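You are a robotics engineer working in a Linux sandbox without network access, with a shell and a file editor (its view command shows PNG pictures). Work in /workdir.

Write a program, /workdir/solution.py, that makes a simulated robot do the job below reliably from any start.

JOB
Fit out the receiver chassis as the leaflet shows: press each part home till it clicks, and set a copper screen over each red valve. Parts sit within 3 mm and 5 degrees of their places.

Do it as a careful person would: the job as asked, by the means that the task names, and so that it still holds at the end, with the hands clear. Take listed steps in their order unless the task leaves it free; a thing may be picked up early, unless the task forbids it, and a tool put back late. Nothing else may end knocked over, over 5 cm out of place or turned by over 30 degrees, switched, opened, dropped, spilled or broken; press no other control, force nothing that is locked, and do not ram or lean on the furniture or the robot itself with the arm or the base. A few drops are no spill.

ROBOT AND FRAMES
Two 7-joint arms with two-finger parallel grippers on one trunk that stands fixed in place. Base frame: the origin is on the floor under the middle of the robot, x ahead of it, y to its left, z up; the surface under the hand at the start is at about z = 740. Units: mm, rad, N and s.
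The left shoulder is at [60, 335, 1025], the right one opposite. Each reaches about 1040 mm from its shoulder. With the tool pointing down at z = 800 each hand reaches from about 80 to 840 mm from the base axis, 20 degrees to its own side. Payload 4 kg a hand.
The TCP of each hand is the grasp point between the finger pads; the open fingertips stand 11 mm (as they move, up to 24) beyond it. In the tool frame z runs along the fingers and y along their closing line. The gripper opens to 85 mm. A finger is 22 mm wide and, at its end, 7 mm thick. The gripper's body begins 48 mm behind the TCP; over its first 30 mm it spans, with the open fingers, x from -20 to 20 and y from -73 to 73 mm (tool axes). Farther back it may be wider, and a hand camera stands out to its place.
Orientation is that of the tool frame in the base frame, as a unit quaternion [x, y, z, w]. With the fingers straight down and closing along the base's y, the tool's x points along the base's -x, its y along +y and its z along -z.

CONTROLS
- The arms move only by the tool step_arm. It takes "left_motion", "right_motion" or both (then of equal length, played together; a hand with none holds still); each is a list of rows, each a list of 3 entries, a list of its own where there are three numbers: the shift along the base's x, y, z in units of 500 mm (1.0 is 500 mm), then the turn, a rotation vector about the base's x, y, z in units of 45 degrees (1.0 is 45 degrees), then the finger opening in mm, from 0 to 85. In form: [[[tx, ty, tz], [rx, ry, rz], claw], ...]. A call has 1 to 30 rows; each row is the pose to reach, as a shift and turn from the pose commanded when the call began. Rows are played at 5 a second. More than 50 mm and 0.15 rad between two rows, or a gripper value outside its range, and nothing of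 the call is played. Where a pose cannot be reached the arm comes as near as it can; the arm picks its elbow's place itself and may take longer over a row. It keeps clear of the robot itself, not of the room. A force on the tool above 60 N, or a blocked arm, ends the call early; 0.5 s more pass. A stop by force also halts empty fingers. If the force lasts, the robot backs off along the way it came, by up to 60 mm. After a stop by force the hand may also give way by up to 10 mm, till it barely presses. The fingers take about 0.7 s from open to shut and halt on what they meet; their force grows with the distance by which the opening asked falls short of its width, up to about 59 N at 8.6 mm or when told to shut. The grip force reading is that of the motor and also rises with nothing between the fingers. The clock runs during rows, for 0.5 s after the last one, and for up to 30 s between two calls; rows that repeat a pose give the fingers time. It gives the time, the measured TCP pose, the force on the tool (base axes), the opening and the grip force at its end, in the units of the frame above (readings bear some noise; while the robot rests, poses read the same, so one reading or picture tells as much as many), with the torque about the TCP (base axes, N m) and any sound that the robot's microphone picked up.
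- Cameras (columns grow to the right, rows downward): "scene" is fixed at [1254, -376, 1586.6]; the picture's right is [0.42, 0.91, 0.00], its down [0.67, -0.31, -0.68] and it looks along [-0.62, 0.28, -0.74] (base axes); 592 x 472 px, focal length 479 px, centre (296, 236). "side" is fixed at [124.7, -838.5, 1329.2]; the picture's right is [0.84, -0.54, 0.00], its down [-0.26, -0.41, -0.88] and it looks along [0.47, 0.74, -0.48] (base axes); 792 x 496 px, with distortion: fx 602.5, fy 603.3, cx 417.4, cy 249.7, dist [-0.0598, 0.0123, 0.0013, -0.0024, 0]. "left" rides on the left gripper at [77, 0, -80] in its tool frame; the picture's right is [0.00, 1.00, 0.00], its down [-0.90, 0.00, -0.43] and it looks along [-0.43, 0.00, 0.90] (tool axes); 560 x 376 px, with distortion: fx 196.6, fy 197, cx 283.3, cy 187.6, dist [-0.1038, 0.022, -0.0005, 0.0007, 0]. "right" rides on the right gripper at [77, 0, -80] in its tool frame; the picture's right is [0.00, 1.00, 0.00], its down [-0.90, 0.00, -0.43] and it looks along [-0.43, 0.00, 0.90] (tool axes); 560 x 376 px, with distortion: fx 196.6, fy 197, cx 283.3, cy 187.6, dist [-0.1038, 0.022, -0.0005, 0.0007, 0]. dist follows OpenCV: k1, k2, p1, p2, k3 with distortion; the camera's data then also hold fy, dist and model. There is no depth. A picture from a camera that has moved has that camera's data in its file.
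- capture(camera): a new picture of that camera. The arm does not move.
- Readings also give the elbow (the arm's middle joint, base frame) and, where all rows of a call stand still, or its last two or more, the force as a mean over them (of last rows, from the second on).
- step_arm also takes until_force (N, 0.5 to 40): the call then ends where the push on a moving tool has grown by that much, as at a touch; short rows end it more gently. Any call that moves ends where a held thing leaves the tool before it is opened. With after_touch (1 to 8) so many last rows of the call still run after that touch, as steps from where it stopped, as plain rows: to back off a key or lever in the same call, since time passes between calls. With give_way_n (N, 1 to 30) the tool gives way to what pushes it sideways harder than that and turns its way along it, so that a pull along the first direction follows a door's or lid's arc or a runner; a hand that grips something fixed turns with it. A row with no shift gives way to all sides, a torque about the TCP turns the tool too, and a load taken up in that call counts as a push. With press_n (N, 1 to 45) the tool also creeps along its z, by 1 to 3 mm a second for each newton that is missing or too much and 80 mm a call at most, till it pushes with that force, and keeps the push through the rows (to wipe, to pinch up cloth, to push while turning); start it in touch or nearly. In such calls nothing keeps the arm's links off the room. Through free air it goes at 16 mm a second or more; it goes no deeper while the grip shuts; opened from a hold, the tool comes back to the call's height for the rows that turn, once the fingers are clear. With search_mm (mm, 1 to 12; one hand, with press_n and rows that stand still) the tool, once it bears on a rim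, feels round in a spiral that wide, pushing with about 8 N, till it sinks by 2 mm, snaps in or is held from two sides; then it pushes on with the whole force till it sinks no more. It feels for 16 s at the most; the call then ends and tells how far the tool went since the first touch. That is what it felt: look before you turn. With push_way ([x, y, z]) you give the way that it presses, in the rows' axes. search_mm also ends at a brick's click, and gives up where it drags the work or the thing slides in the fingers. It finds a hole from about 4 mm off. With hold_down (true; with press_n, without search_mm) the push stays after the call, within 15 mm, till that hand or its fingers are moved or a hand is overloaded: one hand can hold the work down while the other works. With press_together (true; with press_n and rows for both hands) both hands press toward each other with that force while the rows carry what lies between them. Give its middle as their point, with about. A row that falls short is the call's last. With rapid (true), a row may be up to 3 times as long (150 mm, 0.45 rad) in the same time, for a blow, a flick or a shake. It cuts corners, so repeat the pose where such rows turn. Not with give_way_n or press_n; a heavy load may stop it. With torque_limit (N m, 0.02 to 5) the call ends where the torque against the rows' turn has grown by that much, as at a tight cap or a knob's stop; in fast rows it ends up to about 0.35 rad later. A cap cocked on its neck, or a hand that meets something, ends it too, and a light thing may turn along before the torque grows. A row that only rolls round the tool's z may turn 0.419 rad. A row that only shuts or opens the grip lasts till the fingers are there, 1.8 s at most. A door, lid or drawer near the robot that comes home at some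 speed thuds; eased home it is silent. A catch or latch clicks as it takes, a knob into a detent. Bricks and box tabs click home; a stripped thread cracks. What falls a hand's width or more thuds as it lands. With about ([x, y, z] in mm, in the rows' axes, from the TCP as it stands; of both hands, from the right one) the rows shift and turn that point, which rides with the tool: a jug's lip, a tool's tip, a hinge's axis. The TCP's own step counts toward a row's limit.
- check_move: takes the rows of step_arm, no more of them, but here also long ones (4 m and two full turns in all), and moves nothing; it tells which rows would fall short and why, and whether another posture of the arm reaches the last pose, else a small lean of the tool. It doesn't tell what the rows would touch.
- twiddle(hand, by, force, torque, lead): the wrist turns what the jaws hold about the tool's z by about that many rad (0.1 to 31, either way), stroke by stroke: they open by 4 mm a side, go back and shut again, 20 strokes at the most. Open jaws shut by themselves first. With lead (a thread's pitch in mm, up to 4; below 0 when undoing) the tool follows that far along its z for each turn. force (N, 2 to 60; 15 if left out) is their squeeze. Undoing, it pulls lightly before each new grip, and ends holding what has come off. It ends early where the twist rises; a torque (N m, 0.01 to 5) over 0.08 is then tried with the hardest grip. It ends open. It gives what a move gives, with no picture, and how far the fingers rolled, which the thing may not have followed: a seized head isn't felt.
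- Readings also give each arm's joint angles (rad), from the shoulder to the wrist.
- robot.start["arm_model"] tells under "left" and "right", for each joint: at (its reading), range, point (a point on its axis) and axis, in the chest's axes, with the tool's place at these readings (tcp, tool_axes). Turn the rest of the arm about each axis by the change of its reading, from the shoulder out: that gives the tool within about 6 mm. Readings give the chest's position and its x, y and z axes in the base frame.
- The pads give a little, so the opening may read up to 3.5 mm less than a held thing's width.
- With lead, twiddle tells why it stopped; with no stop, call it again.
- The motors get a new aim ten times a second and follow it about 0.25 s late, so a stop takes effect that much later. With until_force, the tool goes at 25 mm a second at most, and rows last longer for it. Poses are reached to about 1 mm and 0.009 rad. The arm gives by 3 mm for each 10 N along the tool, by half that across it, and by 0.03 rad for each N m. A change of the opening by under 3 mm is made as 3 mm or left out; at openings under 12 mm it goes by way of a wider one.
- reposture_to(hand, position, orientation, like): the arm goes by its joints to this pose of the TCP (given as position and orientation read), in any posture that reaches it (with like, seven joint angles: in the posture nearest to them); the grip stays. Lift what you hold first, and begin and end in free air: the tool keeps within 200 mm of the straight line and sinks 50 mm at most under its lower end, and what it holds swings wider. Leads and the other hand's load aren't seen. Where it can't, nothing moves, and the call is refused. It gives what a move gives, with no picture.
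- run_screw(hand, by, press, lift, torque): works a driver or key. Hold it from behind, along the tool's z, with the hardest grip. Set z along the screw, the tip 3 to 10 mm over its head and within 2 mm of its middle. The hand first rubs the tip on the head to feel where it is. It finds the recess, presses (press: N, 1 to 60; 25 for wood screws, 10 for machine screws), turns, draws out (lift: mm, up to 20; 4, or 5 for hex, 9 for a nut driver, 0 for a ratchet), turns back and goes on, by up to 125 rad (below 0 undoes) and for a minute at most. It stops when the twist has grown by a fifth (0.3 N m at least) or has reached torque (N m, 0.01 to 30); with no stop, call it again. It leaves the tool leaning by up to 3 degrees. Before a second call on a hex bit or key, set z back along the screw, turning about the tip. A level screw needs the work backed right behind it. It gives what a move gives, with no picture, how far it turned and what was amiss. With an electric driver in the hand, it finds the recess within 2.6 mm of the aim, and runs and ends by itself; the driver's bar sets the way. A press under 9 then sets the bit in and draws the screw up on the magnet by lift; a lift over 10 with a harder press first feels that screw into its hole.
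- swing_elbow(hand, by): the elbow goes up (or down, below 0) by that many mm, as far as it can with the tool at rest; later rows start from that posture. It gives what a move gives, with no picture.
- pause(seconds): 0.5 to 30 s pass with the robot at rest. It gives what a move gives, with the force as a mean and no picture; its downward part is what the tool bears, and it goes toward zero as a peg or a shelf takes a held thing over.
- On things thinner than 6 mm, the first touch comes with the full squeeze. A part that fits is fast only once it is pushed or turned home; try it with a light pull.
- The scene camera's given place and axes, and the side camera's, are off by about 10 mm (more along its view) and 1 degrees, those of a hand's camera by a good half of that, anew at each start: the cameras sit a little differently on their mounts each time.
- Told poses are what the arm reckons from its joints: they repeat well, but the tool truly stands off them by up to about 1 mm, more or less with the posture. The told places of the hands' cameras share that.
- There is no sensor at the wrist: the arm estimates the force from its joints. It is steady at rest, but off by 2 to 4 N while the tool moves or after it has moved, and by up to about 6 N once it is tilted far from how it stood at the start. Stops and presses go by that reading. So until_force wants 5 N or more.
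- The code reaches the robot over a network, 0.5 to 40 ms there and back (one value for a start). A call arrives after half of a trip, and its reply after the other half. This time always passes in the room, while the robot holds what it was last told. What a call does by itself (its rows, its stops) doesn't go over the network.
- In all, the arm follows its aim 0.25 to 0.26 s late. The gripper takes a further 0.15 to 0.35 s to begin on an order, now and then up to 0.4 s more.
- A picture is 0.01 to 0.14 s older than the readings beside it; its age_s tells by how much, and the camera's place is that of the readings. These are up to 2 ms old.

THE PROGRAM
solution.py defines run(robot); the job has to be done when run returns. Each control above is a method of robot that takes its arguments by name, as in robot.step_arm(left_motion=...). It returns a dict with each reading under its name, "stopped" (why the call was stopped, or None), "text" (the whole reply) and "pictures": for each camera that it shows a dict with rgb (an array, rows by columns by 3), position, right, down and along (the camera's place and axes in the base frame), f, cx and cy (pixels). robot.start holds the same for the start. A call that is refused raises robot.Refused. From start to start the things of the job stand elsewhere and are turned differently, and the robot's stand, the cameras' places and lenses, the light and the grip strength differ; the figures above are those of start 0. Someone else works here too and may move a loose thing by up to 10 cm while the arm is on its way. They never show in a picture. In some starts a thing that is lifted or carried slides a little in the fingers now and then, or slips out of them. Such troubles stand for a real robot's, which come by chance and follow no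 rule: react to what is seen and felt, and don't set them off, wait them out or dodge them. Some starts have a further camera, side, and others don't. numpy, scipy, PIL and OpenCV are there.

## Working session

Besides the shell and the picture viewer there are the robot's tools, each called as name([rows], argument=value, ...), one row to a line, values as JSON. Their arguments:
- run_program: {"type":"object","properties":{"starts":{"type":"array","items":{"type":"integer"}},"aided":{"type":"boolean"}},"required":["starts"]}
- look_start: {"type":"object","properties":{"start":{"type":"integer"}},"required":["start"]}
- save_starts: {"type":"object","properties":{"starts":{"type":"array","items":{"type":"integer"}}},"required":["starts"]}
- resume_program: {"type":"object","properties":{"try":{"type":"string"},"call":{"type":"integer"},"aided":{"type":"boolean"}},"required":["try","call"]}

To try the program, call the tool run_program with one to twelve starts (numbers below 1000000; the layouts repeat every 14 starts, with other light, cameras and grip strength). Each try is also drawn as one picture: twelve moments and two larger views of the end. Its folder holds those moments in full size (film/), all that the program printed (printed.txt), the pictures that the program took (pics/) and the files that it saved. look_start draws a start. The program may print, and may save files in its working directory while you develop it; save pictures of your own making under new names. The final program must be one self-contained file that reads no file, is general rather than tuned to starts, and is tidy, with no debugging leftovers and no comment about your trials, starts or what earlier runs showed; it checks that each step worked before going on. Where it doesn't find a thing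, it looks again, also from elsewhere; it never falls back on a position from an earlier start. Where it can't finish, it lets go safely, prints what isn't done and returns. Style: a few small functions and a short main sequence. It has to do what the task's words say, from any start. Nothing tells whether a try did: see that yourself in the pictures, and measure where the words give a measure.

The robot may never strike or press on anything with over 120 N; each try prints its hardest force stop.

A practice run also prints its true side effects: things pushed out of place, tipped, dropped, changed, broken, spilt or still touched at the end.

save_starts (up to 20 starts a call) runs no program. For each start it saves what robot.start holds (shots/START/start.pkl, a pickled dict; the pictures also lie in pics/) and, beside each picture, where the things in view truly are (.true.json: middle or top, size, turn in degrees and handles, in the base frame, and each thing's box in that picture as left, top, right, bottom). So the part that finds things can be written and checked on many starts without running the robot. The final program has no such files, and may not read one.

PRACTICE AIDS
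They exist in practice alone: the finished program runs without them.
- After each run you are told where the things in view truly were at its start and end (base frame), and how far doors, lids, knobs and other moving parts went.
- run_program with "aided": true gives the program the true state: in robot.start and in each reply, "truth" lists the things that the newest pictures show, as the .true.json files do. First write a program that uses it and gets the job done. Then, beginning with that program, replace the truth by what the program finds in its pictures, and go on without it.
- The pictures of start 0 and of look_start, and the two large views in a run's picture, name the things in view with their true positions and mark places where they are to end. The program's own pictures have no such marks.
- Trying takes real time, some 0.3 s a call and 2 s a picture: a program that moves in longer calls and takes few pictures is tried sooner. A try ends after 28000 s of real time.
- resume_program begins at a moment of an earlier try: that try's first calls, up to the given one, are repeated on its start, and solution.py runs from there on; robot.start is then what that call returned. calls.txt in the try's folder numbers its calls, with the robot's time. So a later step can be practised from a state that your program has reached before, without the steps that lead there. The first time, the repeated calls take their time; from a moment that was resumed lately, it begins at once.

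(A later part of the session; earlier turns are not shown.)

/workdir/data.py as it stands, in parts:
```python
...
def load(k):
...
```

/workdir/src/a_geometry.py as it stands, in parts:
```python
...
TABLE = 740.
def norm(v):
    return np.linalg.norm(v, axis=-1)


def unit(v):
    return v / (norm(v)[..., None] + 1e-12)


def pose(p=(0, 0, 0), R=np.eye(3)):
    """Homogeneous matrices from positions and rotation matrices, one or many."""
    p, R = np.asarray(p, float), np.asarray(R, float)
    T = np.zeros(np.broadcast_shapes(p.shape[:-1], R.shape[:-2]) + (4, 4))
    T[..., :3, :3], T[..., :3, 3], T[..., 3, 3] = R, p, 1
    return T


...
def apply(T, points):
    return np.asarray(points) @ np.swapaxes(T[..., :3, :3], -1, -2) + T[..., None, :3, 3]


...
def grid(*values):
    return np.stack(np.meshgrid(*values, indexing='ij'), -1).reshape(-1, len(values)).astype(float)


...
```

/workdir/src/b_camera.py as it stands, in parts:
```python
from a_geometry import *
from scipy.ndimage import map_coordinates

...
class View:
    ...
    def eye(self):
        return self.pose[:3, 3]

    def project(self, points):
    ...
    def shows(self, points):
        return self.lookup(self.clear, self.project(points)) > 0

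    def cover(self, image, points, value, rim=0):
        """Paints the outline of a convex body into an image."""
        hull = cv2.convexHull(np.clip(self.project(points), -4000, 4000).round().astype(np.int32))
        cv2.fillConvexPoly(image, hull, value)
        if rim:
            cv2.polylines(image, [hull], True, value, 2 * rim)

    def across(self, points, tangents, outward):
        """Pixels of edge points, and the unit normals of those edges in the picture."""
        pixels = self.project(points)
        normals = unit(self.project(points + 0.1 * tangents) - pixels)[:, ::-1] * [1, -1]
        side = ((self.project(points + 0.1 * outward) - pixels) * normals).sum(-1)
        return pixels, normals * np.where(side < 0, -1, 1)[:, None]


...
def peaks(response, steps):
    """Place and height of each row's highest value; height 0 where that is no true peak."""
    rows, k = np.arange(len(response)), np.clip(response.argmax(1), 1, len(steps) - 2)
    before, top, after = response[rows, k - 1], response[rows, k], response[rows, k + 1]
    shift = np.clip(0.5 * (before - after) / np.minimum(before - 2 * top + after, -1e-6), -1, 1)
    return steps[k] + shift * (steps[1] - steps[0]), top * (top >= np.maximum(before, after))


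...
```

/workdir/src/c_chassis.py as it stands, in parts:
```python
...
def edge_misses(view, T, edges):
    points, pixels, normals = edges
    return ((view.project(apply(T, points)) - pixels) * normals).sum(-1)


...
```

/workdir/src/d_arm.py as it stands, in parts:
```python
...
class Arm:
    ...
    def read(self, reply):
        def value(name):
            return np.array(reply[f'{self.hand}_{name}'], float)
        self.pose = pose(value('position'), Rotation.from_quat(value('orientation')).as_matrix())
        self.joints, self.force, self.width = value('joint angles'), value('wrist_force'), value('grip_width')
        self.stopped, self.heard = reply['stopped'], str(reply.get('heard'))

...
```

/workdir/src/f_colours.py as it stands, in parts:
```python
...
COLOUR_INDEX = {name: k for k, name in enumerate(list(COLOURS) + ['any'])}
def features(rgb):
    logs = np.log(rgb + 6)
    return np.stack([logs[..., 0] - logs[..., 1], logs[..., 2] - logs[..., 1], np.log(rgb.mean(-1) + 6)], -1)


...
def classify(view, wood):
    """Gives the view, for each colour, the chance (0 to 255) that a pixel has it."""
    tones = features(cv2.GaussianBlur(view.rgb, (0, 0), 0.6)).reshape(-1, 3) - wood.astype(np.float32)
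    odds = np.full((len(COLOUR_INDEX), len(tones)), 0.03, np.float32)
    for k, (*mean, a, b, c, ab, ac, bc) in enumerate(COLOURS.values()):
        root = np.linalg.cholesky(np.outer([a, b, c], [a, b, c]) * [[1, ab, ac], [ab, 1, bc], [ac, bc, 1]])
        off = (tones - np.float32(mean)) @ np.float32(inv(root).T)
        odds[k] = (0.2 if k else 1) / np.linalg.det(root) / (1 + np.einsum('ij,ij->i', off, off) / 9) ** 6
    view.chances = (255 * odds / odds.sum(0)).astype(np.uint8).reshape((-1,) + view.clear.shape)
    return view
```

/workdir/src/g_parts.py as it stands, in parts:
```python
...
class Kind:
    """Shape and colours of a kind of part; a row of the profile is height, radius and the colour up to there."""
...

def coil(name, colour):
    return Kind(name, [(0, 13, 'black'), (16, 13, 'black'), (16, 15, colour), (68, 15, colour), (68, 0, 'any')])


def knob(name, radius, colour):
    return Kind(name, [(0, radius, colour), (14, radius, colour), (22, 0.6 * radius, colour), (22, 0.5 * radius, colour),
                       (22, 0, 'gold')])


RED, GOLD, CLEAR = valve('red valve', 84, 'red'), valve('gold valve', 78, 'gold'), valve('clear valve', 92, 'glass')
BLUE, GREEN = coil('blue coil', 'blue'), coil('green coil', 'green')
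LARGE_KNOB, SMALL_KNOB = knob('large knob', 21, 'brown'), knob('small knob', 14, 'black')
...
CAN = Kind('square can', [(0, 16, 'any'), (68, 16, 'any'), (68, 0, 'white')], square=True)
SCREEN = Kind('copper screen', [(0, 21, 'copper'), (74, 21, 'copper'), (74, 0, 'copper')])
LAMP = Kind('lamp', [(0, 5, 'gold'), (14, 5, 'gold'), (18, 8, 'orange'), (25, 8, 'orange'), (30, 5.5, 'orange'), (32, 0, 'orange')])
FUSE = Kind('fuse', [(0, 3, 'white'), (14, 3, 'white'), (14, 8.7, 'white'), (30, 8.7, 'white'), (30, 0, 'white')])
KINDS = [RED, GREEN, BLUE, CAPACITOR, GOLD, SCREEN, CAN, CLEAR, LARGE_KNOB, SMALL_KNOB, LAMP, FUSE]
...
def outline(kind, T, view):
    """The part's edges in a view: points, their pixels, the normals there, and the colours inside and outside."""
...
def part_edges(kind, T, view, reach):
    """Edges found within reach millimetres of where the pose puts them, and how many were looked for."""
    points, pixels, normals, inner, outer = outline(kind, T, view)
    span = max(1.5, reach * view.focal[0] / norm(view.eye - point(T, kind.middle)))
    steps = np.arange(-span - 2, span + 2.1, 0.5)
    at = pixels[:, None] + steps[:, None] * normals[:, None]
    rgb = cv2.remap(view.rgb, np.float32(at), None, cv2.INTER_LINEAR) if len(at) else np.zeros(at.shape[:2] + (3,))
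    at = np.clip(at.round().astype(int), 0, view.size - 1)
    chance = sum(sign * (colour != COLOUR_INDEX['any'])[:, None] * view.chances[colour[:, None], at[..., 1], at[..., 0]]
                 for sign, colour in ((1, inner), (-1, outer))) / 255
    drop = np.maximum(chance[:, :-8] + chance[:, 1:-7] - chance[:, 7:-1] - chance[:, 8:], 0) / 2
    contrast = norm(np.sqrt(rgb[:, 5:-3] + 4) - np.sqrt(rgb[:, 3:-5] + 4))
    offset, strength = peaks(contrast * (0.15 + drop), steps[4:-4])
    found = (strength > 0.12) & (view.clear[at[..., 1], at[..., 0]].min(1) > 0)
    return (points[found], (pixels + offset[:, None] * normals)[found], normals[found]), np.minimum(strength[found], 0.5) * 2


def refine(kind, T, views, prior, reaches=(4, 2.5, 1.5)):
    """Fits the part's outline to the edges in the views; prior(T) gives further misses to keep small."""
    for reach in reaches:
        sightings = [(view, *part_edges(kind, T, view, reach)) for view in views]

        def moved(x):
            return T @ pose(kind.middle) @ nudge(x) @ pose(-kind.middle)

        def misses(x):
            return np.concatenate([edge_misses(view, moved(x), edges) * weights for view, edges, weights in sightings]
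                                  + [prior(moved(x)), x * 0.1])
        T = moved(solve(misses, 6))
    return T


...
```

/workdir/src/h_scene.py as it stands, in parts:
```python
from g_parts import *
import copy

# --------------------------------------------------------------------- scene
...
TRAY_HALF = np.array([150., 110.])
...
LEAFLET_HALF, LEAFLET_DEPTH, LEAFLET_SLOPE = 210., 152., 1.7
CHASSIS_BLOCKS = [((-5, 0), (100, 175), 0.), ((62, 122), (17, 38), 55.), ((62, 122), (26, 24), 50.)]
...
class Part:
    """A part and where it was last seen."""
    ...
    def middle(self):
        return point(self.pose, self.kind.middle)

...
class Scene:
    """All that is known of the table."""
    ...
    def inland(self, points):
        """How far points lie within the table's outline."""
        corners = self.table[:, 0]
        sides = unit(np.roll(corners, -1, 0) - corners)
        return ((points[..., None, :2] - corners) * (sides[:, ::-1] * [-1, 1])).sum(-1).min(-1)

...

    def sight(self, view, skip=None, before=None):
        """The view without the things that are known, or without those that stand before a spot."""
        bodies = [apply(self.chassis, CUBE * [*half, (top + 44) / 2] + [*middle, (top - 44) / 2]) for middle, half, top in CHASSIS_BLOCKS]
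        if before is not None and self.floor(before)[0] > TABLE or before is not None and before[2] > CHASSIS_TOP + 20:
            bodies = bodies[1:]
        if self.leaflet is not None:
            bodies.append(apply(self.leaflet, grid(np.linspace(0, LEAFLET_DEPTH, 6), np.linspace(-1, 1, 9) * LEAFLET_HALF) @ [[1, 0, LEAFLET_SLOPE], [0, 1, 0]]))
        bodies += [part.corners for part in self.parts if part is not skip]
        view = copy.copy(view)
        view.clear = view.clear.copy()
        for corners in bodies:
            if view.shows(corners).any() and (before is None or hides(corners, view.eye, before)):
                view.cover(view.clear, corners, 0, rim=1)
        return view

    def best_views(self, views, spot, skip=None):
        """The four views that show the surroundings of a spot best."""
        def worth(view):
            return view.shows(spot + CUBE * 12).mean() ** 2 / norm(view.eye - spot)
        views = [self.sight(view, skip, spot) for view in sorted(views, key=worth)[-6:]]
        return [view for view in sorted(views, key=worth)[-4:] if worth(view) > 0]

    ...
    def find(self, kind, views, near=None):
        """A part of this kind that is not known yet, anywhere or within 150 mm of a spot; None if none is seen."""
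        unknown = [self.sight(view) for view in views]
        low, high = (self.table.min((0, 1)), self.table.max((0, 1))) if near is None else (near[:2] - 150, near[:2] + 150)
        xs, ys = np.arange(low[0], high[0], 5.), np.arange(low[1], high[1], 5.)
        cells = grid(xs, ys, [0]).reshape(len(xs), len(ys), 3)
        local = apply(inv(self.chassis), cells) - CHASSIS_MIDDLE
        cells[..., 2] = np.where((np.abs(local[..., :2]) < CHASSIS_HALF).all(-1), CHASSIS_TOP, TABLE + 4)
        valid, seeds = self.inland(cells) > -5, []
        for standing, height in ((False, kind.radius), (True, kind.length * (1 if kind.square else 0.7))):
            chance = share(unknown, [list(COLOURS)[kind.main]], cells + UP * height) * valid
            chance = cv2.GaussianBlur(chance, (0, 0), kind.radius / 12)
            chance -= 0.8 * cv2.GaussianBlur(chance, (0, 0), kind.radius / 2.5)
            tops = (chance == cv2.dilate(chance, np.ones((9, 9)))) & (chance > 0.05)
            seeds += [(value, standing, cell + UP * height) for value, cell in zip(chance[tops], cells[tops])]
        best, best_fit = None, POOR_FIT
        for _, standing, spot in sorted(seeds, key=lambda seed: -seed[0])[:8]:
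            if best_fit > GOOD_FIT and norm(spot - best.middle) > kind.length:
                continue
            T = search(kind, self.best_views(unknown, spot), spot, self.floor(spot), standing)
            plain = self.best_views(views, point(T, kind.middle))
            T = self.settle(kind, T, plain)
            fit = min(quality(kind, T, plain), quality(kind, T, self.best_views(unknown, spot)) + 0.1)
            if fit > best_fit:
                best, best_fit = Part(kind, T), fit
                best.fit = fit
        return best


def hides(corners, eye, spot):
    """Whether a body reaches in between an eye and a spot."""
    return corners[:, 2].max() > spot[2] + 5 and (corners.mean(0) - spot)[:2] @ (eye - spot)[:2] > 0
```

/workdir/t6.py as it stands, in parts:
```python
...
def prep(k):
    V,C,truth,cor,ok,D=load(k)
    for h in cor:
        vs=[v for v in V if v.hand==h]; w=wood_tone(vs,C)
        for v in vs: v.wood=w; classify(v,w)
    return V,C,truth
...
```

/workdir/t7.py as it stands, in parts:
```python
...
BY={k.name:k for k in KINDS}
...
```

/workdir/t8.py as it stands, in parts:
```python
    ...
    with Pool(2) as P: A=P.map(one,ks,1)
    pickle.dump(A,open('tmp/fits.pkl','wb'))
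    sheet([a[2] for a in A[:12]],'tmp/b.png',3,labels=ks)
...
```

View /workdir/tmp/a.png

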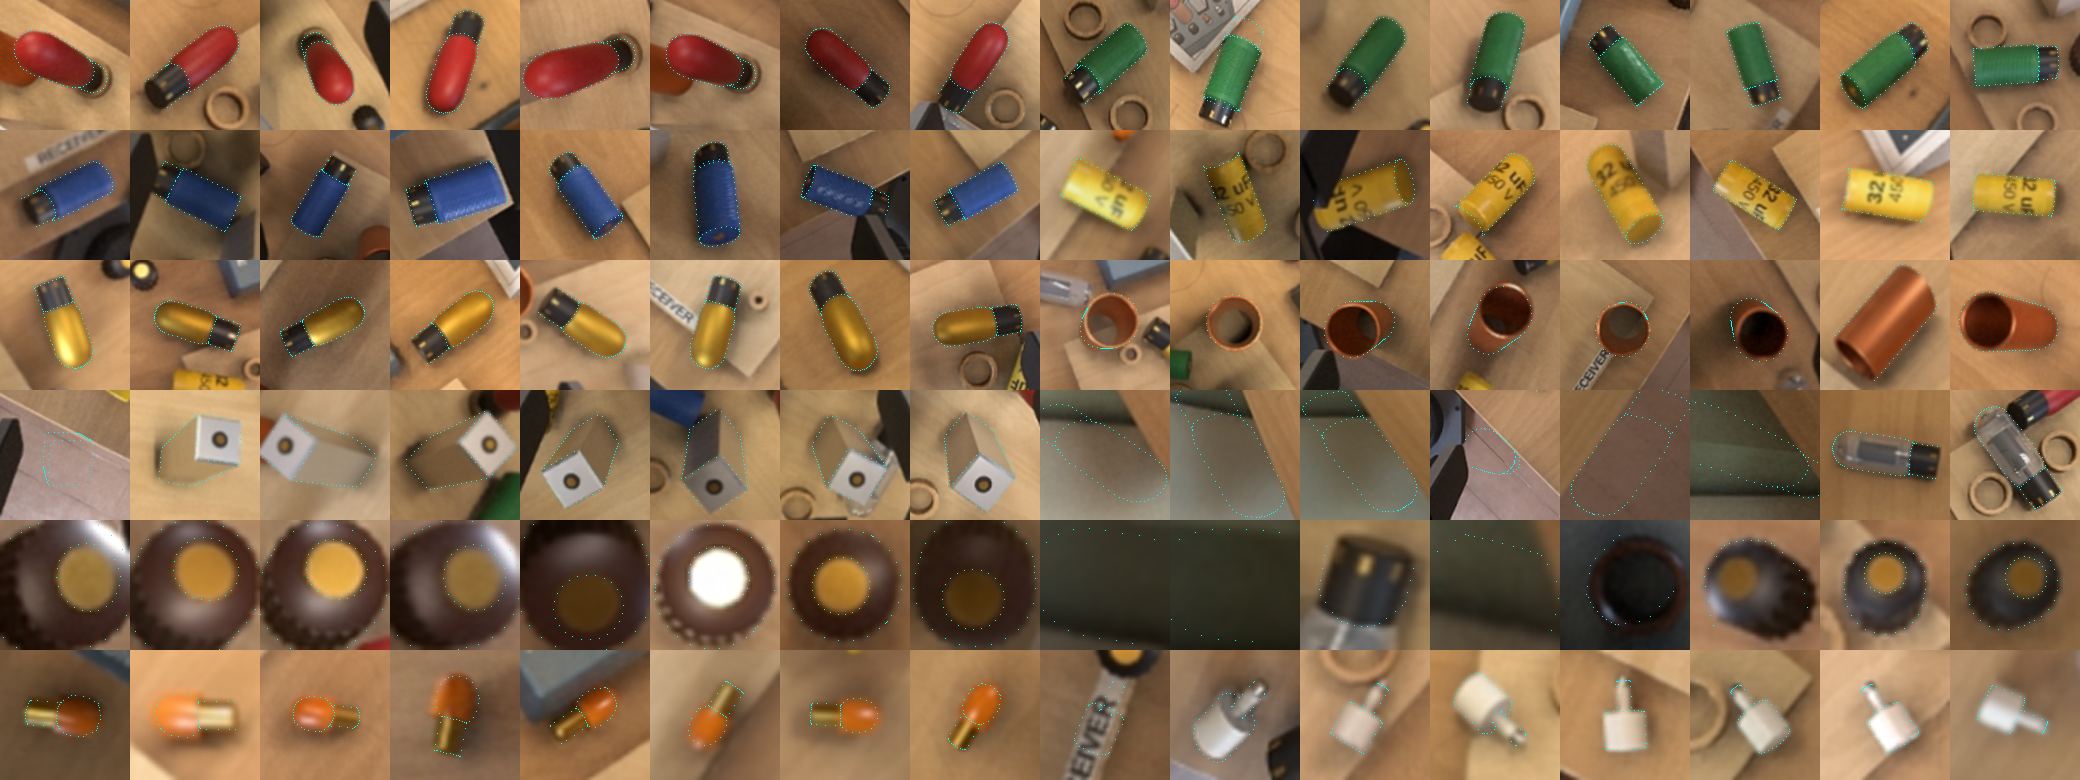

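View /workdir/tmp/b.png

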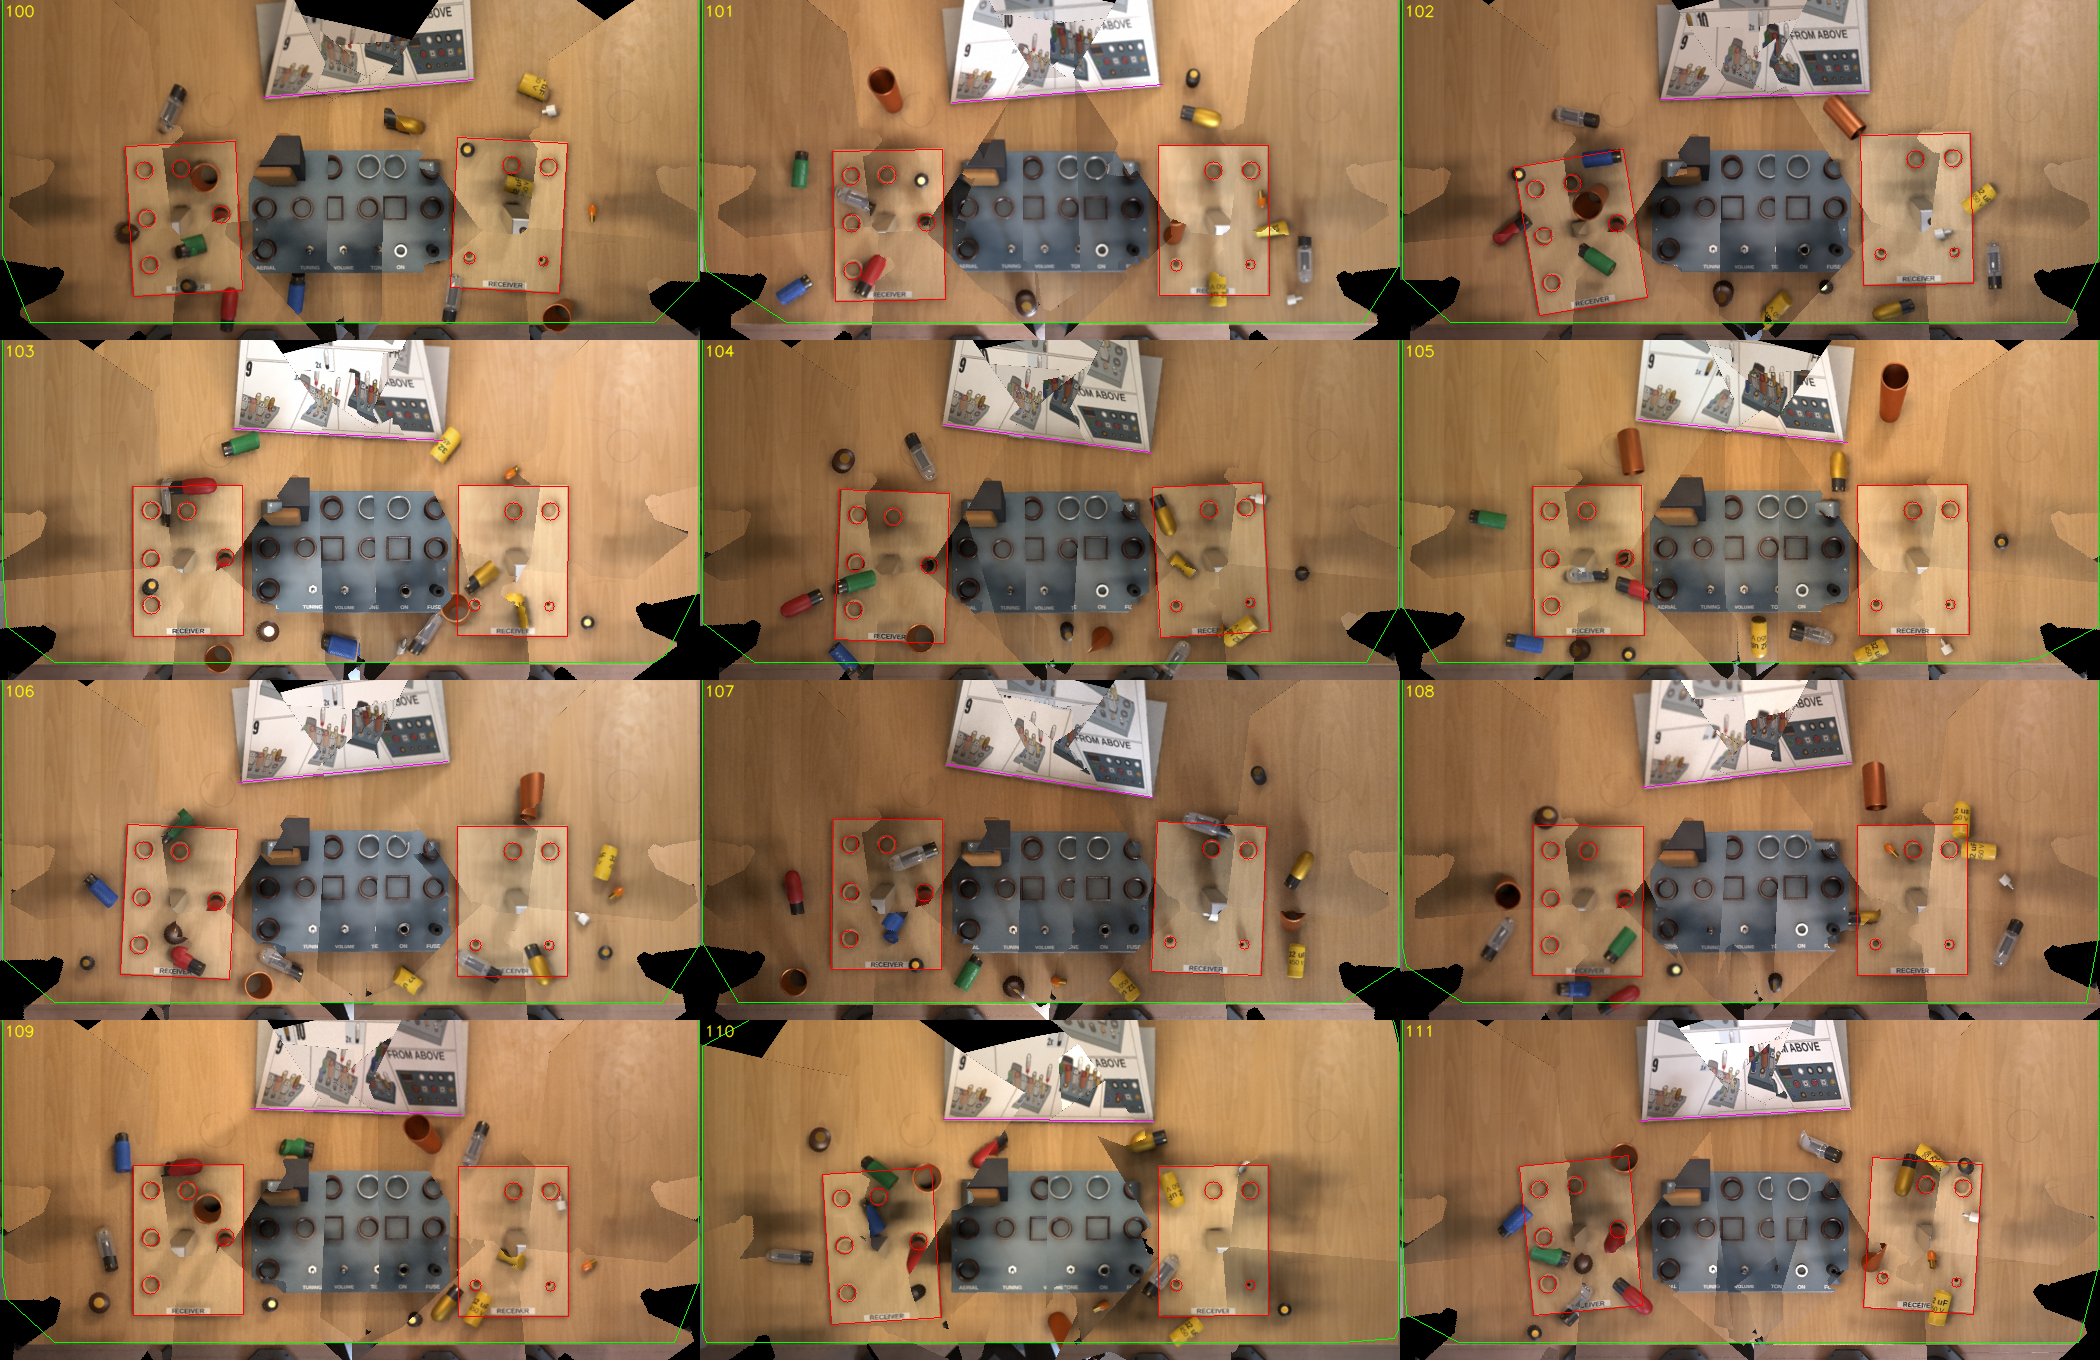

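```bash
cd /workdir; cat > train.py <<'E'
from t8 import *
import collections
A=pickle.load(open('tmp/fits.pkl','rb')); X=collections.defaultdict(list); names=list(COLOUR_INDEX)
RES=collections.defaultdict(list); ST=collections.defaultdict(list)
for k,R,M,(C,trays,leaf,table) in A:
    V,C,truth=prep(k); S=Scene(C); S.trays,S.leaflet,S.table=trays,leaf,table
    S.parts=[Part(BY[r[0]],r[1]) for r in R]
    good=[norm(r[2])<3.2 and r[3]<6 and (r[4]>.45 if r[0]=='lamp' else r[4]>.6 if r[0]=='fuse' else True) for r in R]
    for v in V: v.F=features(cv2.GaussianBlur(v.rgb,(0,0),0.6))-v.wood
    def take(v,P):
        P=P[v.shows(P)]; at=v.project(P).round().astype(int); return v.F[at[:,1],at[:,0]]
    for p,g in zip(S.parts,good):
        if not g: continue
        kd=p.kind
        for v in S.best_views(V,p.middle,p):
            P=apply(p.pose,kd.centres); N=unit(kd.areas)@p.pose[:3,:3].T; cos=(N*unit(v.eye-P)).sum(-1)
            pts,px,nr,inn,out=outline(kd,p.pose,v)
            if len(px)<20: continue
            far=norm(v.project(P)[:,None]-px).min(1)>(1.6 if kd in(LAMP,FUSE) else 2.2)
            w=cos*norm(kd.areas); keep=far&(RANDOM.random(len(P))<w/w.max())
            for c in set(kd.colours):
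                n=names[c]
                if n=='any': continue
                X[(n,kd.name)].append(take(v,P[keep&(kd.colours==c)]))
            (q,pp,nn),wt=part_edges(kd,p.pose,v,2.5); mm=-edge_misses(v,p.pose,(q,pp,nn))*norm(v.eye-p.middle)/197
            RES[kd.name].append(np.c_[q[:,2],norm(q[:,:2]) if not kd.square else np.abs(q[:,:2]).max(1),mm,wt])
    cells=apply(C,grid(np.arange(-200,330,9),np.arange(-620,620,9),[-44]))
    intray=np.max([-(np.abs(apply(inv(T),cells)[:,:2])-TRAY_HALF).max(1) for T in trays.values()],0)
    lab=np.any([apply(inv(T),cells)[:,0]<-125 for T in trays.values()],0)
    dist=np.min([norm(cells[:,:2]-p.middle[:2]) for p in S.parts],0); pr=RANDOM.random(len(cells))<np.where(dist<70,.5,.08)
    back=apply(inv(leaf),cells)[:,0]>-12
    for v in V:
        u=S.sight(v); u.clear=cv2.erode(u.clear,np.ones((3,3))); near=(norm(cells-v.eye)<380)&pr
        X[('wood','')].append(take(u,cells[near&(intray<-8)&~back])); X[('tray','')].append(take(u,cells[near&(intray>8)&~lab]+8*UP))
        P=apply(C,grid(np.arange(-95,90,15),np.arange(-165,170,15),[0])); f=take(v,P); X[('paint','')].append(f[f[:,0]<-0.27])
        f=take(v,apply(leaf,grid(np.linspace(3,80,6),np.linspace(-200,200,12))@[[1,0,1.7],[0,1,0]])); X[('white','leaf')].append(f[f[:,2]>-0.1])
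X={k:np.vstack(v) for k,v in X.items()}; pickle.dump((X,dict(RES)),open('tmp/train.pkl','wb'))
for k,x in sorted(X.items()): print(k,len(x),np.median(x,0),(np.percentile(x,84,0)-np.percentile(x,16,0))/2)
E
export OMP_NUM_THREADS=1 OPENBLAS_NUM_THREADS=1; time python train.py
python - <<'E'
import pickle,numpy as np
X,RES=pickle.load(open('/workdir/tmp/train.pkl','rb'))
for n,l in RES.items():
    r=np.vstack(l); r=r[r[:,3]>.6]; keys=np.round(r[:,:2],0); s=''
    for key in np.unique(keys,axis=0):
        m=(keys==key).all(1)
        if m.sum()>max(25,len(r)/100): s+=f' ({key[0]:.0f},{key[1]:.0f}){np.median(r[m,2]):+.1f}'
    print(n,s)
E
```

```text
('black', 'blue coil') 476 [-0.14  0.25 -0.87] [0.11 0.17 0.4 ]
('black', 'clear valve') 665 [-0.17  0.31 -0.92] [0.09 0.14 0.3 ]
('black', 'gold valve') 1033 [-0.17  0.31 -0.88] [0.08 0.14 0.36]
('black', 'green coil') 549 [-0.13  0.23 -0.97] [0.1  0.17 0.38]
('black', 'red valve') 1281 [-0.11  0.23 -1.02] [0.11 0.18 0.37]
('black', 'small knob') 558 [-0.17  0.32 -0.94] [0.07 0.09 0.35]
('blue', 'blue coil') 1956 [-0.61  0.92 -0.31] [0.06 0.05 0.25]
('brown', 'large knob') 1267 [ 0.09  0.18 -0.83] [0.12 0.15 0.4 ]
('copper', 'copper screen') 8074 [ 0.48 -0.35 -0.64] [0.13 0.23 0.43]
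('glass', 'clear valve') 2788 [-0.19  0.33 -0.13] [0.05 0.06 0.19]
('gold', 'gold valve') 2896 [ 0.01 -0.64 -0.17] [0.06 0.14 0.28]
('gold', 'lamp') 314 [ 0.04 -0.43 -0.33] [0.09 0.22 0.29]
('gold', 'large knob') 230 [ 0.01 -0.45 -0.29] [0.05 0.16 0.36]
('gold', 'small knob') 61 [ 0.   -0.45 -0.18] [0.11 0.16 0.54]
('green', 'green coil') 2048 [-0.88 -0.08 -0.46] [0.09 0.1  0.24]
('orange', 'lamp') 589 [ 0.36 -0.69 -0.13] [0.07 0.35 0.19]
('paint', '') 24465 [-0.37  0.44 -0.09] [0.04 0.03 0.22]
('red', 'red valve') 6855 [ 0.81  0.31 -0.46] [0.16 0.13 0.27]
('tray', '') 14765 [-0.09  0.1   0.21] [0.02 0.03 0.16]
('white', 'fuse') 790 [-0.23  0.34  0.44] [0.03 0.04 0.19]
('white', 'leaf') 1740 [-0.22  0.34  0.39] [0.04 0.05 0.2 ]
('white', 'square can') 1856 [-0.25  0.37  0.34] [0.03 0.04 0.27]
('wood', '') 23119 [-0.02  0.04  0.03] [0.03 0.06 0.16]
('yellow', 'capacitor') 4626 [-0.05 -0.64  0.08] [0.04 0.23 0.21]
red valve  (0,13)-0.5 (2,13)-0.7 (7,13)-0.1 (11,13)-0.3 (15,13)-0.5 (20,13)-0.6 (22,13)+0.5 (24,13)-1.0 (27,14)-0.9 (30,15)-0.7 (32,15)-0.9 (34,16)-1.0 (39,16)-1.0 (43,16)-1.0 (48,16)-1.0 (53,16)-0.9 (57,16)-0.8 (62,16)-0.7 (66,16)-0.7 (68,15)-0.9 (70,15)-1.2 (73,15)-1.5 (74,14)-1.4 (76,14)-0.9 (78,12)-0.3 (79,11)-0.6 (80,10)-0.6 (82,7)-0.6 (83,6)-0.4
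green coil  (0,13)-0.9 (2,13)-0.8 (6,13)-0.7 (10,13)-0.6 (14,13)-0.2 (16,13)-0.0 (16,15)-0.8 (18,15)-0.2 (23,15)-0.3 (28,15)-0.2 (33,15)-0.0 (37,15)-0.0 (42,15)-0.1 (47,15)-0.1 (51,15)-0.1 (56,15)-0.1 (61,15)-0.2 (66,15)-0.4 (68,15)-0.5
blue coil  (0,13)-0.9 (2,13)-1.0 (6,13)-0.8 (10,13)-0.3 (14,13)-0.1 (16,13)-0.0 (16,15)-0.9 (18,15)-0.5 (23,15)-0.3 (28,15)-0.3 (33,15)-0.2 (37,15)-0.2 (42,15)-0.3 (47,15)-0.2 (51,15)-0.3 (56,15)-0.3 (61,15)-0.4 (66,15)-0.5 (68,15)-0.5
capacitor  (0,15)-0.6 (2,15)-0.4 (7,15)-0.0 (12,15)+0.1 (17,15)+0.1 (21,15)-0.2 (26,15)-0.0 (31,15)-0.1 (36,15)-0.1 (41,15)-0.0 (45,15)-0.2 (50,15)-0.1 (55,15)-0.2 (60,15)-0.6 (62,15)-0.4
gold valve  (0,13)-0.2 (2,13)-1.1 (7,13)-0.9 (11,13)-0.8 (15,13)-0.6 (20,13)-0.6 (22,13)+0.5 (24,13)-0.5 (27,14)+0.2 (30,15)+0.1 (32,15)-0.1 (34,16)-0.2 (39,16)-0.0 (43,16)-0.2 (47,16)-0.1 (52,16)-0.2 (56,16)-0.1 (60,16)-0.3 (64,15)-0.9 (67,15)-1.2 (68,14)-1.2 (70,14)-0.8 (72,12)-0.3 (73,11)-0.2 (74,10)-0.6 (76,7)-0.6 (77,4)-0.5 (77,6)-0.4
copper screen  (0,21)-0.4 (2,21)-0.5 (7,21)-0.5 (12,21)-0.6 (17,21)-0.5 (22,21)-0.5 (27,21)-0.4 (32,21)-0.5 (37,21)-0.4 (42,21)-0.5 (47,21)-0.6 (52,21)-0.5 (57,21)-0.5 (62,21)-0.5 (67,21)-0.6 (72,21)-0.8 (74,21)-0.6
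square can  (51,16)+0.1 (56,16)+0.1 (61,16)+0.3 (66,16)-0.1 (68,16)-0.0
clear valve  (0,13)-0.4 (2,13)-1.0 (7,13)-1.0 (11,13)-0.7 (15,13)-0.8 (20,13)-0.8 (22,13)+0.2 (24,13)-0.6 (27,14)+0.1 (30,15)-0.4 (34,16)-0.5 (39,16)-0.7 (44,16)-0.5 (49,16)-0.4 (54,16)-0.5 (59,16)-0.4 (64,16)-0.7 (69,16)-0.5 (74,16)-0.7 (78,15)-0.8 (81,15)-1.2 (82,14)-1.3 (84,14)-0.9 (86,12)-0.5 (87,11)-0.4 (91,6)-0.9
large knob  (0,21)-0.4 (2,21)-0.6 (7,21)-0.5 (12,21)-0.4 (14,21)-0.1 (22,10)+0.6
lamp  (0,5)-0.4 (2,5)-0.0 (7,5)-0.0 (12,5)+0.2 (14,5)-0.3 (15,6)+1.0 (17,7)+0.0 (18,8)-1.0 (20,8)-1.0 (23,8)-0.7 (25,8)-0.7 (26,7)-0.2 (29,6)+0.1 (30,5)-0.1
fuse  (0,3)-0.4 (2,3)-0.3 (7,3)-0.2 (12,3)-0.4 (14,3)-0.1 (14,9)-0.2 (16,9)+0.3 (20,9)+0.4 (24,9)+0.3 (28,9)+0.1 (30,9)-0.2
small knob  (0,14)-0.9 (2,14)-1.0 (7,14)-0.8 (12,14)-0.7 (14,14)-0.3 (16,13)+0.9 (20,10)+0.6 (22,7)+0.4 (22,8)-0.3
real	0m28.144s
user	0m27.136s
sys	0m0.964s
```

```bash
cd /workdir; cat > train2.py <<'E'
import pickle,numpy as np,json,collections
X,RES=pickle.load(open('/workdir/tmp/train.pkl','rb'))
G=collections.defaultdict(list); rng=np.random.default_rng(0)
for (n,k),x in X.items():
    if n=='gold' and k!='gold valve': n='brass'
    G[n].append(x[rng.integers(len(x),size=2000)])
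out={}
for n in 'wood tray paint black brown red green blue yellow gold brass copper orange white glass'.split():
    x=np.vstack(G[n]); m=np.median(x,0); S=np.cov(x.T)
    for _ in range(30):
        d=np.einsum('ij,jk,ik->i',x-m,np.linalg.inv(S),x-m); w=(4+3)/(4+d); m=w@x/w.sum(); S=((x-m).T*w)@(x-m)/len(x)
    S=S*1.25+np.diag([.015,.02,.08])**2; s=np.sqrt(np.diag(S)); c=S/np.outer(s,s)
    out[n]=[round(float(v),2) for v in (*m,*s,c[0,1],c[0,2],c[1,2])]; print(n,out[n])
json.dump(out,open('colours.json','w'))
E
python train2.py
python - <<'E'
s=open('/workdir/src/f_colours.py').read()
s=s.replace("""        odds[k] = (0.2 if k else 1) / np.linalg.det(root) / (1 + np.einsum('ij,ij->i', off, off) / 9) ** 6
    view.chances = (255 * odds / odds.sum(0)).astype(np.uint8).reshape((-1,) + view.clear.shape)""",
"""        odds[k] = 1 / np.linalg.det(root) / (1 + np.einsum('ij,ij->i', off, off) / 9) ** 6
    rivalry = np.float32([1 if name in ('wood', 'tray', 'paint', 'any') else 0.15 for name in COLOUR_INDEX])
    chances = odds / (rivalry @ odds + (1 - rivalry[:, None]) * odds)
    view.chances = (255 * chances).astype(np.uint8).reshape((-1,) + view.clear.shape)""").replace("0.03, np.float32","0.3, np.float32")
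open('/workdir/src/f_colours.py','w').write(s)
s=open('/workdir/src/g_parts.py').read()
s=s.replace("(22, 0, 'gold')","(22, 0, 'brass')").replace("(0, 5, 'gold'), (14, 5, 'gold')","(0, 5, 'brass'), (14, 5, 'brass')")
a=s.index("    steps = np.arange(-span - 2"); b=s.index("def refine(")
s=s[:a]+'''    steps = np.arange(-span - 3, span + 3.1, 0.5)
    at = pixels[:, None] + steps[:, None] * normals[:, None]
    rgb = cv2.remap(view.rgb, np.float32(at), None, cv2.INTER_LINEAR) if len(at) else np.zeros(at.shape[:2] + (3,))
    at = np.clip(at.round().astype(int), 0, view.size - 1)
    chance = sum(sign * (colour != COLOUR_INDEX['any'])[:, None] * view.chances[colour[:, None], at[..., 1], at[..., 0]]
                 for sign, colour in ((1, inner), (-1, outer))) / 255
    drop = np.clip(chance[:, :-12] + chance[:, 2:-10] - chance[:, 10:-2] - chance[:, 12:], 0, 1.4) / 1.4
    light = (rgb / (rgb.mean((1, 2), keepdims=True) + 15)) ** GAMMA / GAMMA
    offset, strength = peaks(norm(light[:, 7:-5] - light[:, 5:-7]) * (0.15 + drop), steps[6:-6])
    found = (strength > 0.02) & (view.clear[at[..., 1], at[..., 0]][:, 3:-3].min(1) > 0)
    return (points[found], (pixels + offset[:, None] * normals)[found], normals[found]), np.minimum(strength[found] / 0.15, 1)


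GAMMA = 1.
'''+s[b:]
open('/workdir/src/g_parts.py','w').write(s)
E
cat > bias.py <<'E'
from t8 import *
import collections,g_parts
A=pickle.load(open('tmp/fits.pkl','rb')); RES=collections.defaultdict(list)
GS=(1.,1.5,2.2)
for k,R,M,(C,trays,leaf,table) in A:
    V,C,truth=prep(k); S=Scene(C); S.trays,S.leaflet,S.table=trays,leaf,table
    S.parts=[Part(BY[r[0]],r[1]) for r in R]
    good=[norm(r[2])<3.2 and r[3]<6 and (r[4]>.45 if r[0]=='lamp' else r[4]>.6 if r[0]=='fuse' else True) for r in R]
    for p,g in zip(S.parts,good):
        if not g: continue
        for v in S.best_views(V,p.middle,p):
          for G in GS:
            g_parts.GAMMA=G
            (q,pp,nn),wt=part_edges(p.kind,p.pose,v,2.5); px=-edge_misses(v,p.pose,(q,pp,nn)); d=norm(v.eye-p.middle)/197
            RES[p.kind.name,G].append(np.c_[q[:,2],px*d,wt,px*0+d])
for kd in KINDS:
    s=''
    for G in GS:
        r=np.vstack(RES[kd.name,G]); s+=f' | w{np.median(r[:,2]):.2f}'; r=r[r[:,2]>.5]
        for a,b in((1,12),(33,52)) if kd.length>40 else ((1,12),(18,28)):
            m=(r[:,0]>a)&(r[:,0]<b)
            if m.sum()>10: s+=f' {np.median(r[m,1]):+.2f}±{np.median(np.abs(r[m,1]-np.median(r[m,1]))):.2f}'
    print(f'{kd.name:14s}',s)
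E
export OMP_NUM_THREADS=1 OPENBLAS_NUM_THREADS=1; time python bias.py
```

```text
wood [-0.01, 0.03, 0.02, 0.03, 0.06, 0.17, -0.66, -0.28, -0.04]
tray [-0.09, 0.1, 0.2, 0.03, 0.03, 0.17, -0.49, -0.4, 0.25]
paint [-0.37, 0.44, -0.11, 0.04, 0.03, 0.23, -0.54, -0.05, 0.06]
black [-0.15, 0.27, -0.92, 0.09, 0.15, 0.35, -0.89, -0.54, 0.39]
brown [0.07, 0.16, -0.82, 0.11, 0.14, 0.39, -0.74, -0.79, 0.83]
red [0.81, 0.29, -0.48, 0.15, 0.12, 0.28, -0.25, -0.39, 0.71]
green [-0.88, -0.08, -0.47, 0.08, 0.09, 0.24, 0.22, -0.03, 0.66]
blue [-0.62, 0.92, -0.32, 0.06, 0.05, 0.23, -0.72, 0.02, -0.02]
yellow [-0.06, -0.65, 0.06, 0.04, 0.22, 0.22, -0.69, -0.52, 0.32]
gold [0.01, -0.64, -0.13, 0.06, 0.13, 0.26, -0.83, -0.69, 0.54]
brass [0.01, -0.42, -0.24, 0.08, 0.18, 0.34, -0.8, -0.66, 0.55]
copper [0.46, -0.39, -0.65, 0.13, 0.2, 0.34, -0.6, -0.65, 0.21]
orange [0.35, -0.67, -0.12, 0.06, 0.32, 0.19, -0.81, -0.69, 0.5]
white [-0.23, 0.35, 0.4, 0.04, 0.05, 0.22, -0.7, -0.43, 0.34]
glass [-0.19, 0.33, -0.14, 0.05, 0.06, 0.2, -0.78, 0.13, -0.2]
red valve       | w1.00 +0.13±0.83 -0.44±0.42 | w1.00 +0.28±0.79 -0.27±0.43 | w1.00 +0.49±0.73 -0.13±0.45
green coil      | w1.00 -0.17±0.43 +0.03±0.45 | w1.00 +0.09±0.46 +0.26±0.43 | w1.00 +0.28±0.46 +0.52±0.41
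blue coil       | w1.00 -0.14±0.42 +0.02±0.33 | w1.00 +0.03±0.42 +0.14±0.38 | w1.00 +0.19±0.44 +0.31±0.47
capacitor       | w1.00 -0.02±0.56 -0.09±0.57 | w1.00 -0.05±0.56 -0.20±0.61 | w1.00 -0.21±0.63 -0.39±0.62
gold valve      | w1.00 -0.36±0.48 -0.28±0.39 | w1.00 -0.20±0.52 -0.27±0.39 | w1.00 -0.01±0.56 -0.26±0.45
copper screen   | w1.00 -0.21±0.39 -0.19±0.44 | w1.00 -0.09±0.36 -0.07±0.44 | w1.00 +0.06±0.36 +0.05±0.40
square can      | w0.55 +0.05±0.18 | w0.55 -0.22±0.13 | w0.55 -0.44±0.06
clear valve     | w1.00 -0.36±0.49 -0.44±0.51 | w1.00 -0.23±0.46 -0.46±0.51 | w1.00 +0.02±0.44 -0.48±0.52
large knob      | w1.00 -0.09±0.33 +0.76±0.47 | w1.00 +0.09±0.31 +0.86±0.46 | w1.00 +0.33±0.29 +1.01±0.47
small knob      | w1.00 -0.30±0.36 +0.49±0.48 | w1.00 -0.08±0.34 +0.62±0.47 | w1.00 +0.19±0.36 +0.80±0.45
lamp            | w1.00 +0.22±0.78 -0.22±0.58 | w1.00 +0.28±0.78 -0.19±0.65 | w1.00 +0.15±0.81 -0.27±0.99
fuse            | w1.00 -0.38±0.59 +0.22±0.35 | w1.00 -0.50±0.55 +0.05±0.36 | w1.00 -0.76±0.51 -0.26±0.39
real	0m27.231s
user	0m26.585s
sys	0m0.632s
```

```bash
cd /workdir; python - <<'E'
s=open('/workdir/src/g_parts.py').read()
s=s.replace("light = (rgb / (rgb.mean((1, 2), keepdims=True) + 15)) ** GAMMA / GAMMA","light = rgb / (rgb.mean((1, 2), keepdims=True) + 15)").replace("GAMMA = 1.\n","")
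a=s.index("    dome = "); b=s.index("def coil(")
s=s[:a]+'''    return Kind(name, [(0, 13, 'black'), (22.5, 13, 'black'), (32, 15.5, colour), (length - 17, 15.5, colour),
                       (length - 6, 11.6, colour), (length - 1.5, 5.5, colour), (length, 0, colour)])


'''+s[b:]
a=s.index("    return Kind(name, [(0, radius, colour), (14"); b=s.index("RED, GOLD")
s=s[:a]+'''    return Kind(name, [(0, radius, colour), (15, radius, colour), (20, 0.8 * radius, colour), (22.5, 0.53 * radius, colour),
                       (22.5, 0, 'brass')])


'''+s[b:]
s=s.replace("(18, 8, 'orange'), (25, 8, 'orange'), (30, 5.5, 'orange'), (32, 0, 'orange')","(15, 6.5, 'orange'), (19, 7.6, 'orange'), (25, 7.6, 'orange'),\n                     (30, 5.2, 'orange'), (32, 0, 'orange')").replace("8.7","9")
open('/workdir/src/g_parts.py','w').write(s)
s=open('/workdir/src/h_scene.py').read()
a=s.index("    def sight("); b=s.index("    def best_views(")
s=s[:a]+'''    def bodies(self, skip=None):
        """Corners of the convex things that rise from the table, the chassis first."""
        bodies = [apply(self.chassis, CUBE * [*half, top / 2 + 22] + [*middle, top / 2 - 22]) for middle, half, top in CHASSIS_BLOCKS]
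        if self.leaflet is not None:
            board = grid(np.linspace(0, LEAFLET_DEPTH, 6), np.linspace(-1, 1, 9) * LEAFLET_HALF)
            bodies.append(apply(self.leaflet, board @ [[1, 0, LEAFLET_SLOPE], [0, 1, 0]]))
        return bodies + [part.corners for part in self.parts if part is not skip]

    def unknown(self, view):
        """The view without the floor and without all that is known."""
        labels = [apply(tray, CUBE * [9, 47, 0] - [139, 0, 0]) for tray in self.trays.values()]
        view = view.without(self.bodies() + labels)
        rays = view.rays()
        hits = view.eye + rays * (TABLE - view.eye[2]) / np.minimum(rays[..., 2:], -0.01)
        view.clear &= cv2.resize(np.uint8(self.inland(hits) > 0), view.size)
        return view

    def sight(self, view, spot, skip=None):
        """The view without the things that stand before a spot."""
        def before(corners):
            return corners[:, 2].max() > spot[2] + 5 and (corners.mean(0) - spot)[:2] @ (view.eye - spot)[:2] > 0
        return view.without(filter(before, self.bodies(skip)))

'''+s[b:]
s=s.replace("self.sight(view, skip, spot)","self.sight(view, spot, skip)").replace("[self.sight(view) for view in views]","[self.unknown(view) for view in views]").replace("import copy\n","")
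s=s[:s.index("\n\ndef hides(")]
s=s.replace("""            if fit > best_fit:""","""            fit *= 0.85 if not standing and kind in (CAN, SMALL_KNOB, LARGE_KNOB) else 1
            if fit > best_fit:""")
open('/workdir/src/h_scene.py','w').write(s)
s=open('/workdir/src/b_camera.py').read()
s=s.replace("from scipy.ndimage","import copy\nfrom scipy.ndimage")
s=s.replace('''    def across(''','''    def without(self, bodies):
        """A copy in which these convex bodies are masked."""
        view = copy.copy(self)
        view.clear = self.clear.copy()
        for corners in bodies:
            if self.shows(corners).any():
                self.cover(view.clear, corners, 0, rim=1)
        return view

    def rays(self):
        """Directions of view on a grid of every fourth pixel."""
        pixels = grid(np.arange(1.5, self.size[1], 4), np.arange(1.5, self.size[0], 4))[:, ::-1]
        flat = cv2.undistortPoints(((pixels - self.centre) / self.focal)[:, None], np.eye(3), np.array(self.dist, float))[:, 0]
        return (np.c_[flat, np.ones(len(flat))] @ self.pose[:3, :3].T).reshape(self.size[1] // 4, -1, 3)

    def across(''')
open('/workdir/src/b_camera.py','w').write(s)
E
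sed -i 's/u=S.sight(v)/u=v.without(S.bodies())/' train.py
export OMP_NUM_THREADS=1 OPENBLAS_NUM_THREADS=1; time python t8.py
```

```text
101 1s 29s 
100 1s 36s  [clear valve 4mm 5deg q0.65] [large knob 2mm 11deg q0.75] [small knob 3mm 94deg q0.52]
102 1s 32s  [capacitor 7mm 5deg q0.52] [square can 318mm 11deg q0.52] [clear valve 7mm 2deg q0.61]
103 1s 34s  [no small knob]
104 1s 31s  [square can 330mm 12deg q0.48]
105 1s 31s 
106 1s 29s  [small knob 4mm 1deg q0.81]
107 1s 30s  [capacitor 5mm 2deg q0.58]
108 1s 29s  [capacitor 4mm 10deg q0.57]
109 1s 30s 
110 1s 38s  [capacitor 4mm 9deg q0.59]
111 1s 32s  [square can 438mm 78deg q0.54]
red valve      24 err,z,axial,tilt,q [1.27 0.47 0.95 0.48 0.82] minq 0.75
green coil     12 err,z,axial,tilt,q [ 1.38 -0.78 -0.08  0.4   0.78] minq 0.71
blue coil      12 err,z,axial,tilt,q [ 1.02 -0.39  0.11  0.49  0.81] minq 0.72
capacitor      24 err,z,axial,tilt,q [ 1.78 -0.73  0.06  0.97  0.74] minq 0.52
gold valve     12 err,z,axial,tilt,q [ 1.6  -0.41  0.88  0.3   0.8 ] minq 0.71
copper screen  24 err,z,axial,tilt,q [ 1.1  -0.26 -0.22  0.45  0.86] minq 0.65
square can     24 err,z,axial,tilt,q [ 2.33 -1.7  -1.81  3.42  0.52] minq 0.45
clear valve    24 err,z,axial,tilt,q [ 1.51 -0.45  0.97  0.96  0.74] minq 0.57
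large knob     12 err,z,axial,tilt,q [1.75 1.54 1.54 1.23 0.77] minq 0.71
small knob     23 err,z,axial,tilt,q [1.34 0.73 0.82 0.81 0.84] minq 0.52
lamp           12 err,z,axial,tilt,q [0.   0.   0.   0.   0.72] minq 0.52
fuse           12 err,z,axial,tilt,q [0.   0.   0.   0.   0.78] minq 0.7
real	3m30.979s
user	6m31.840s
sys	0m6.283s
```

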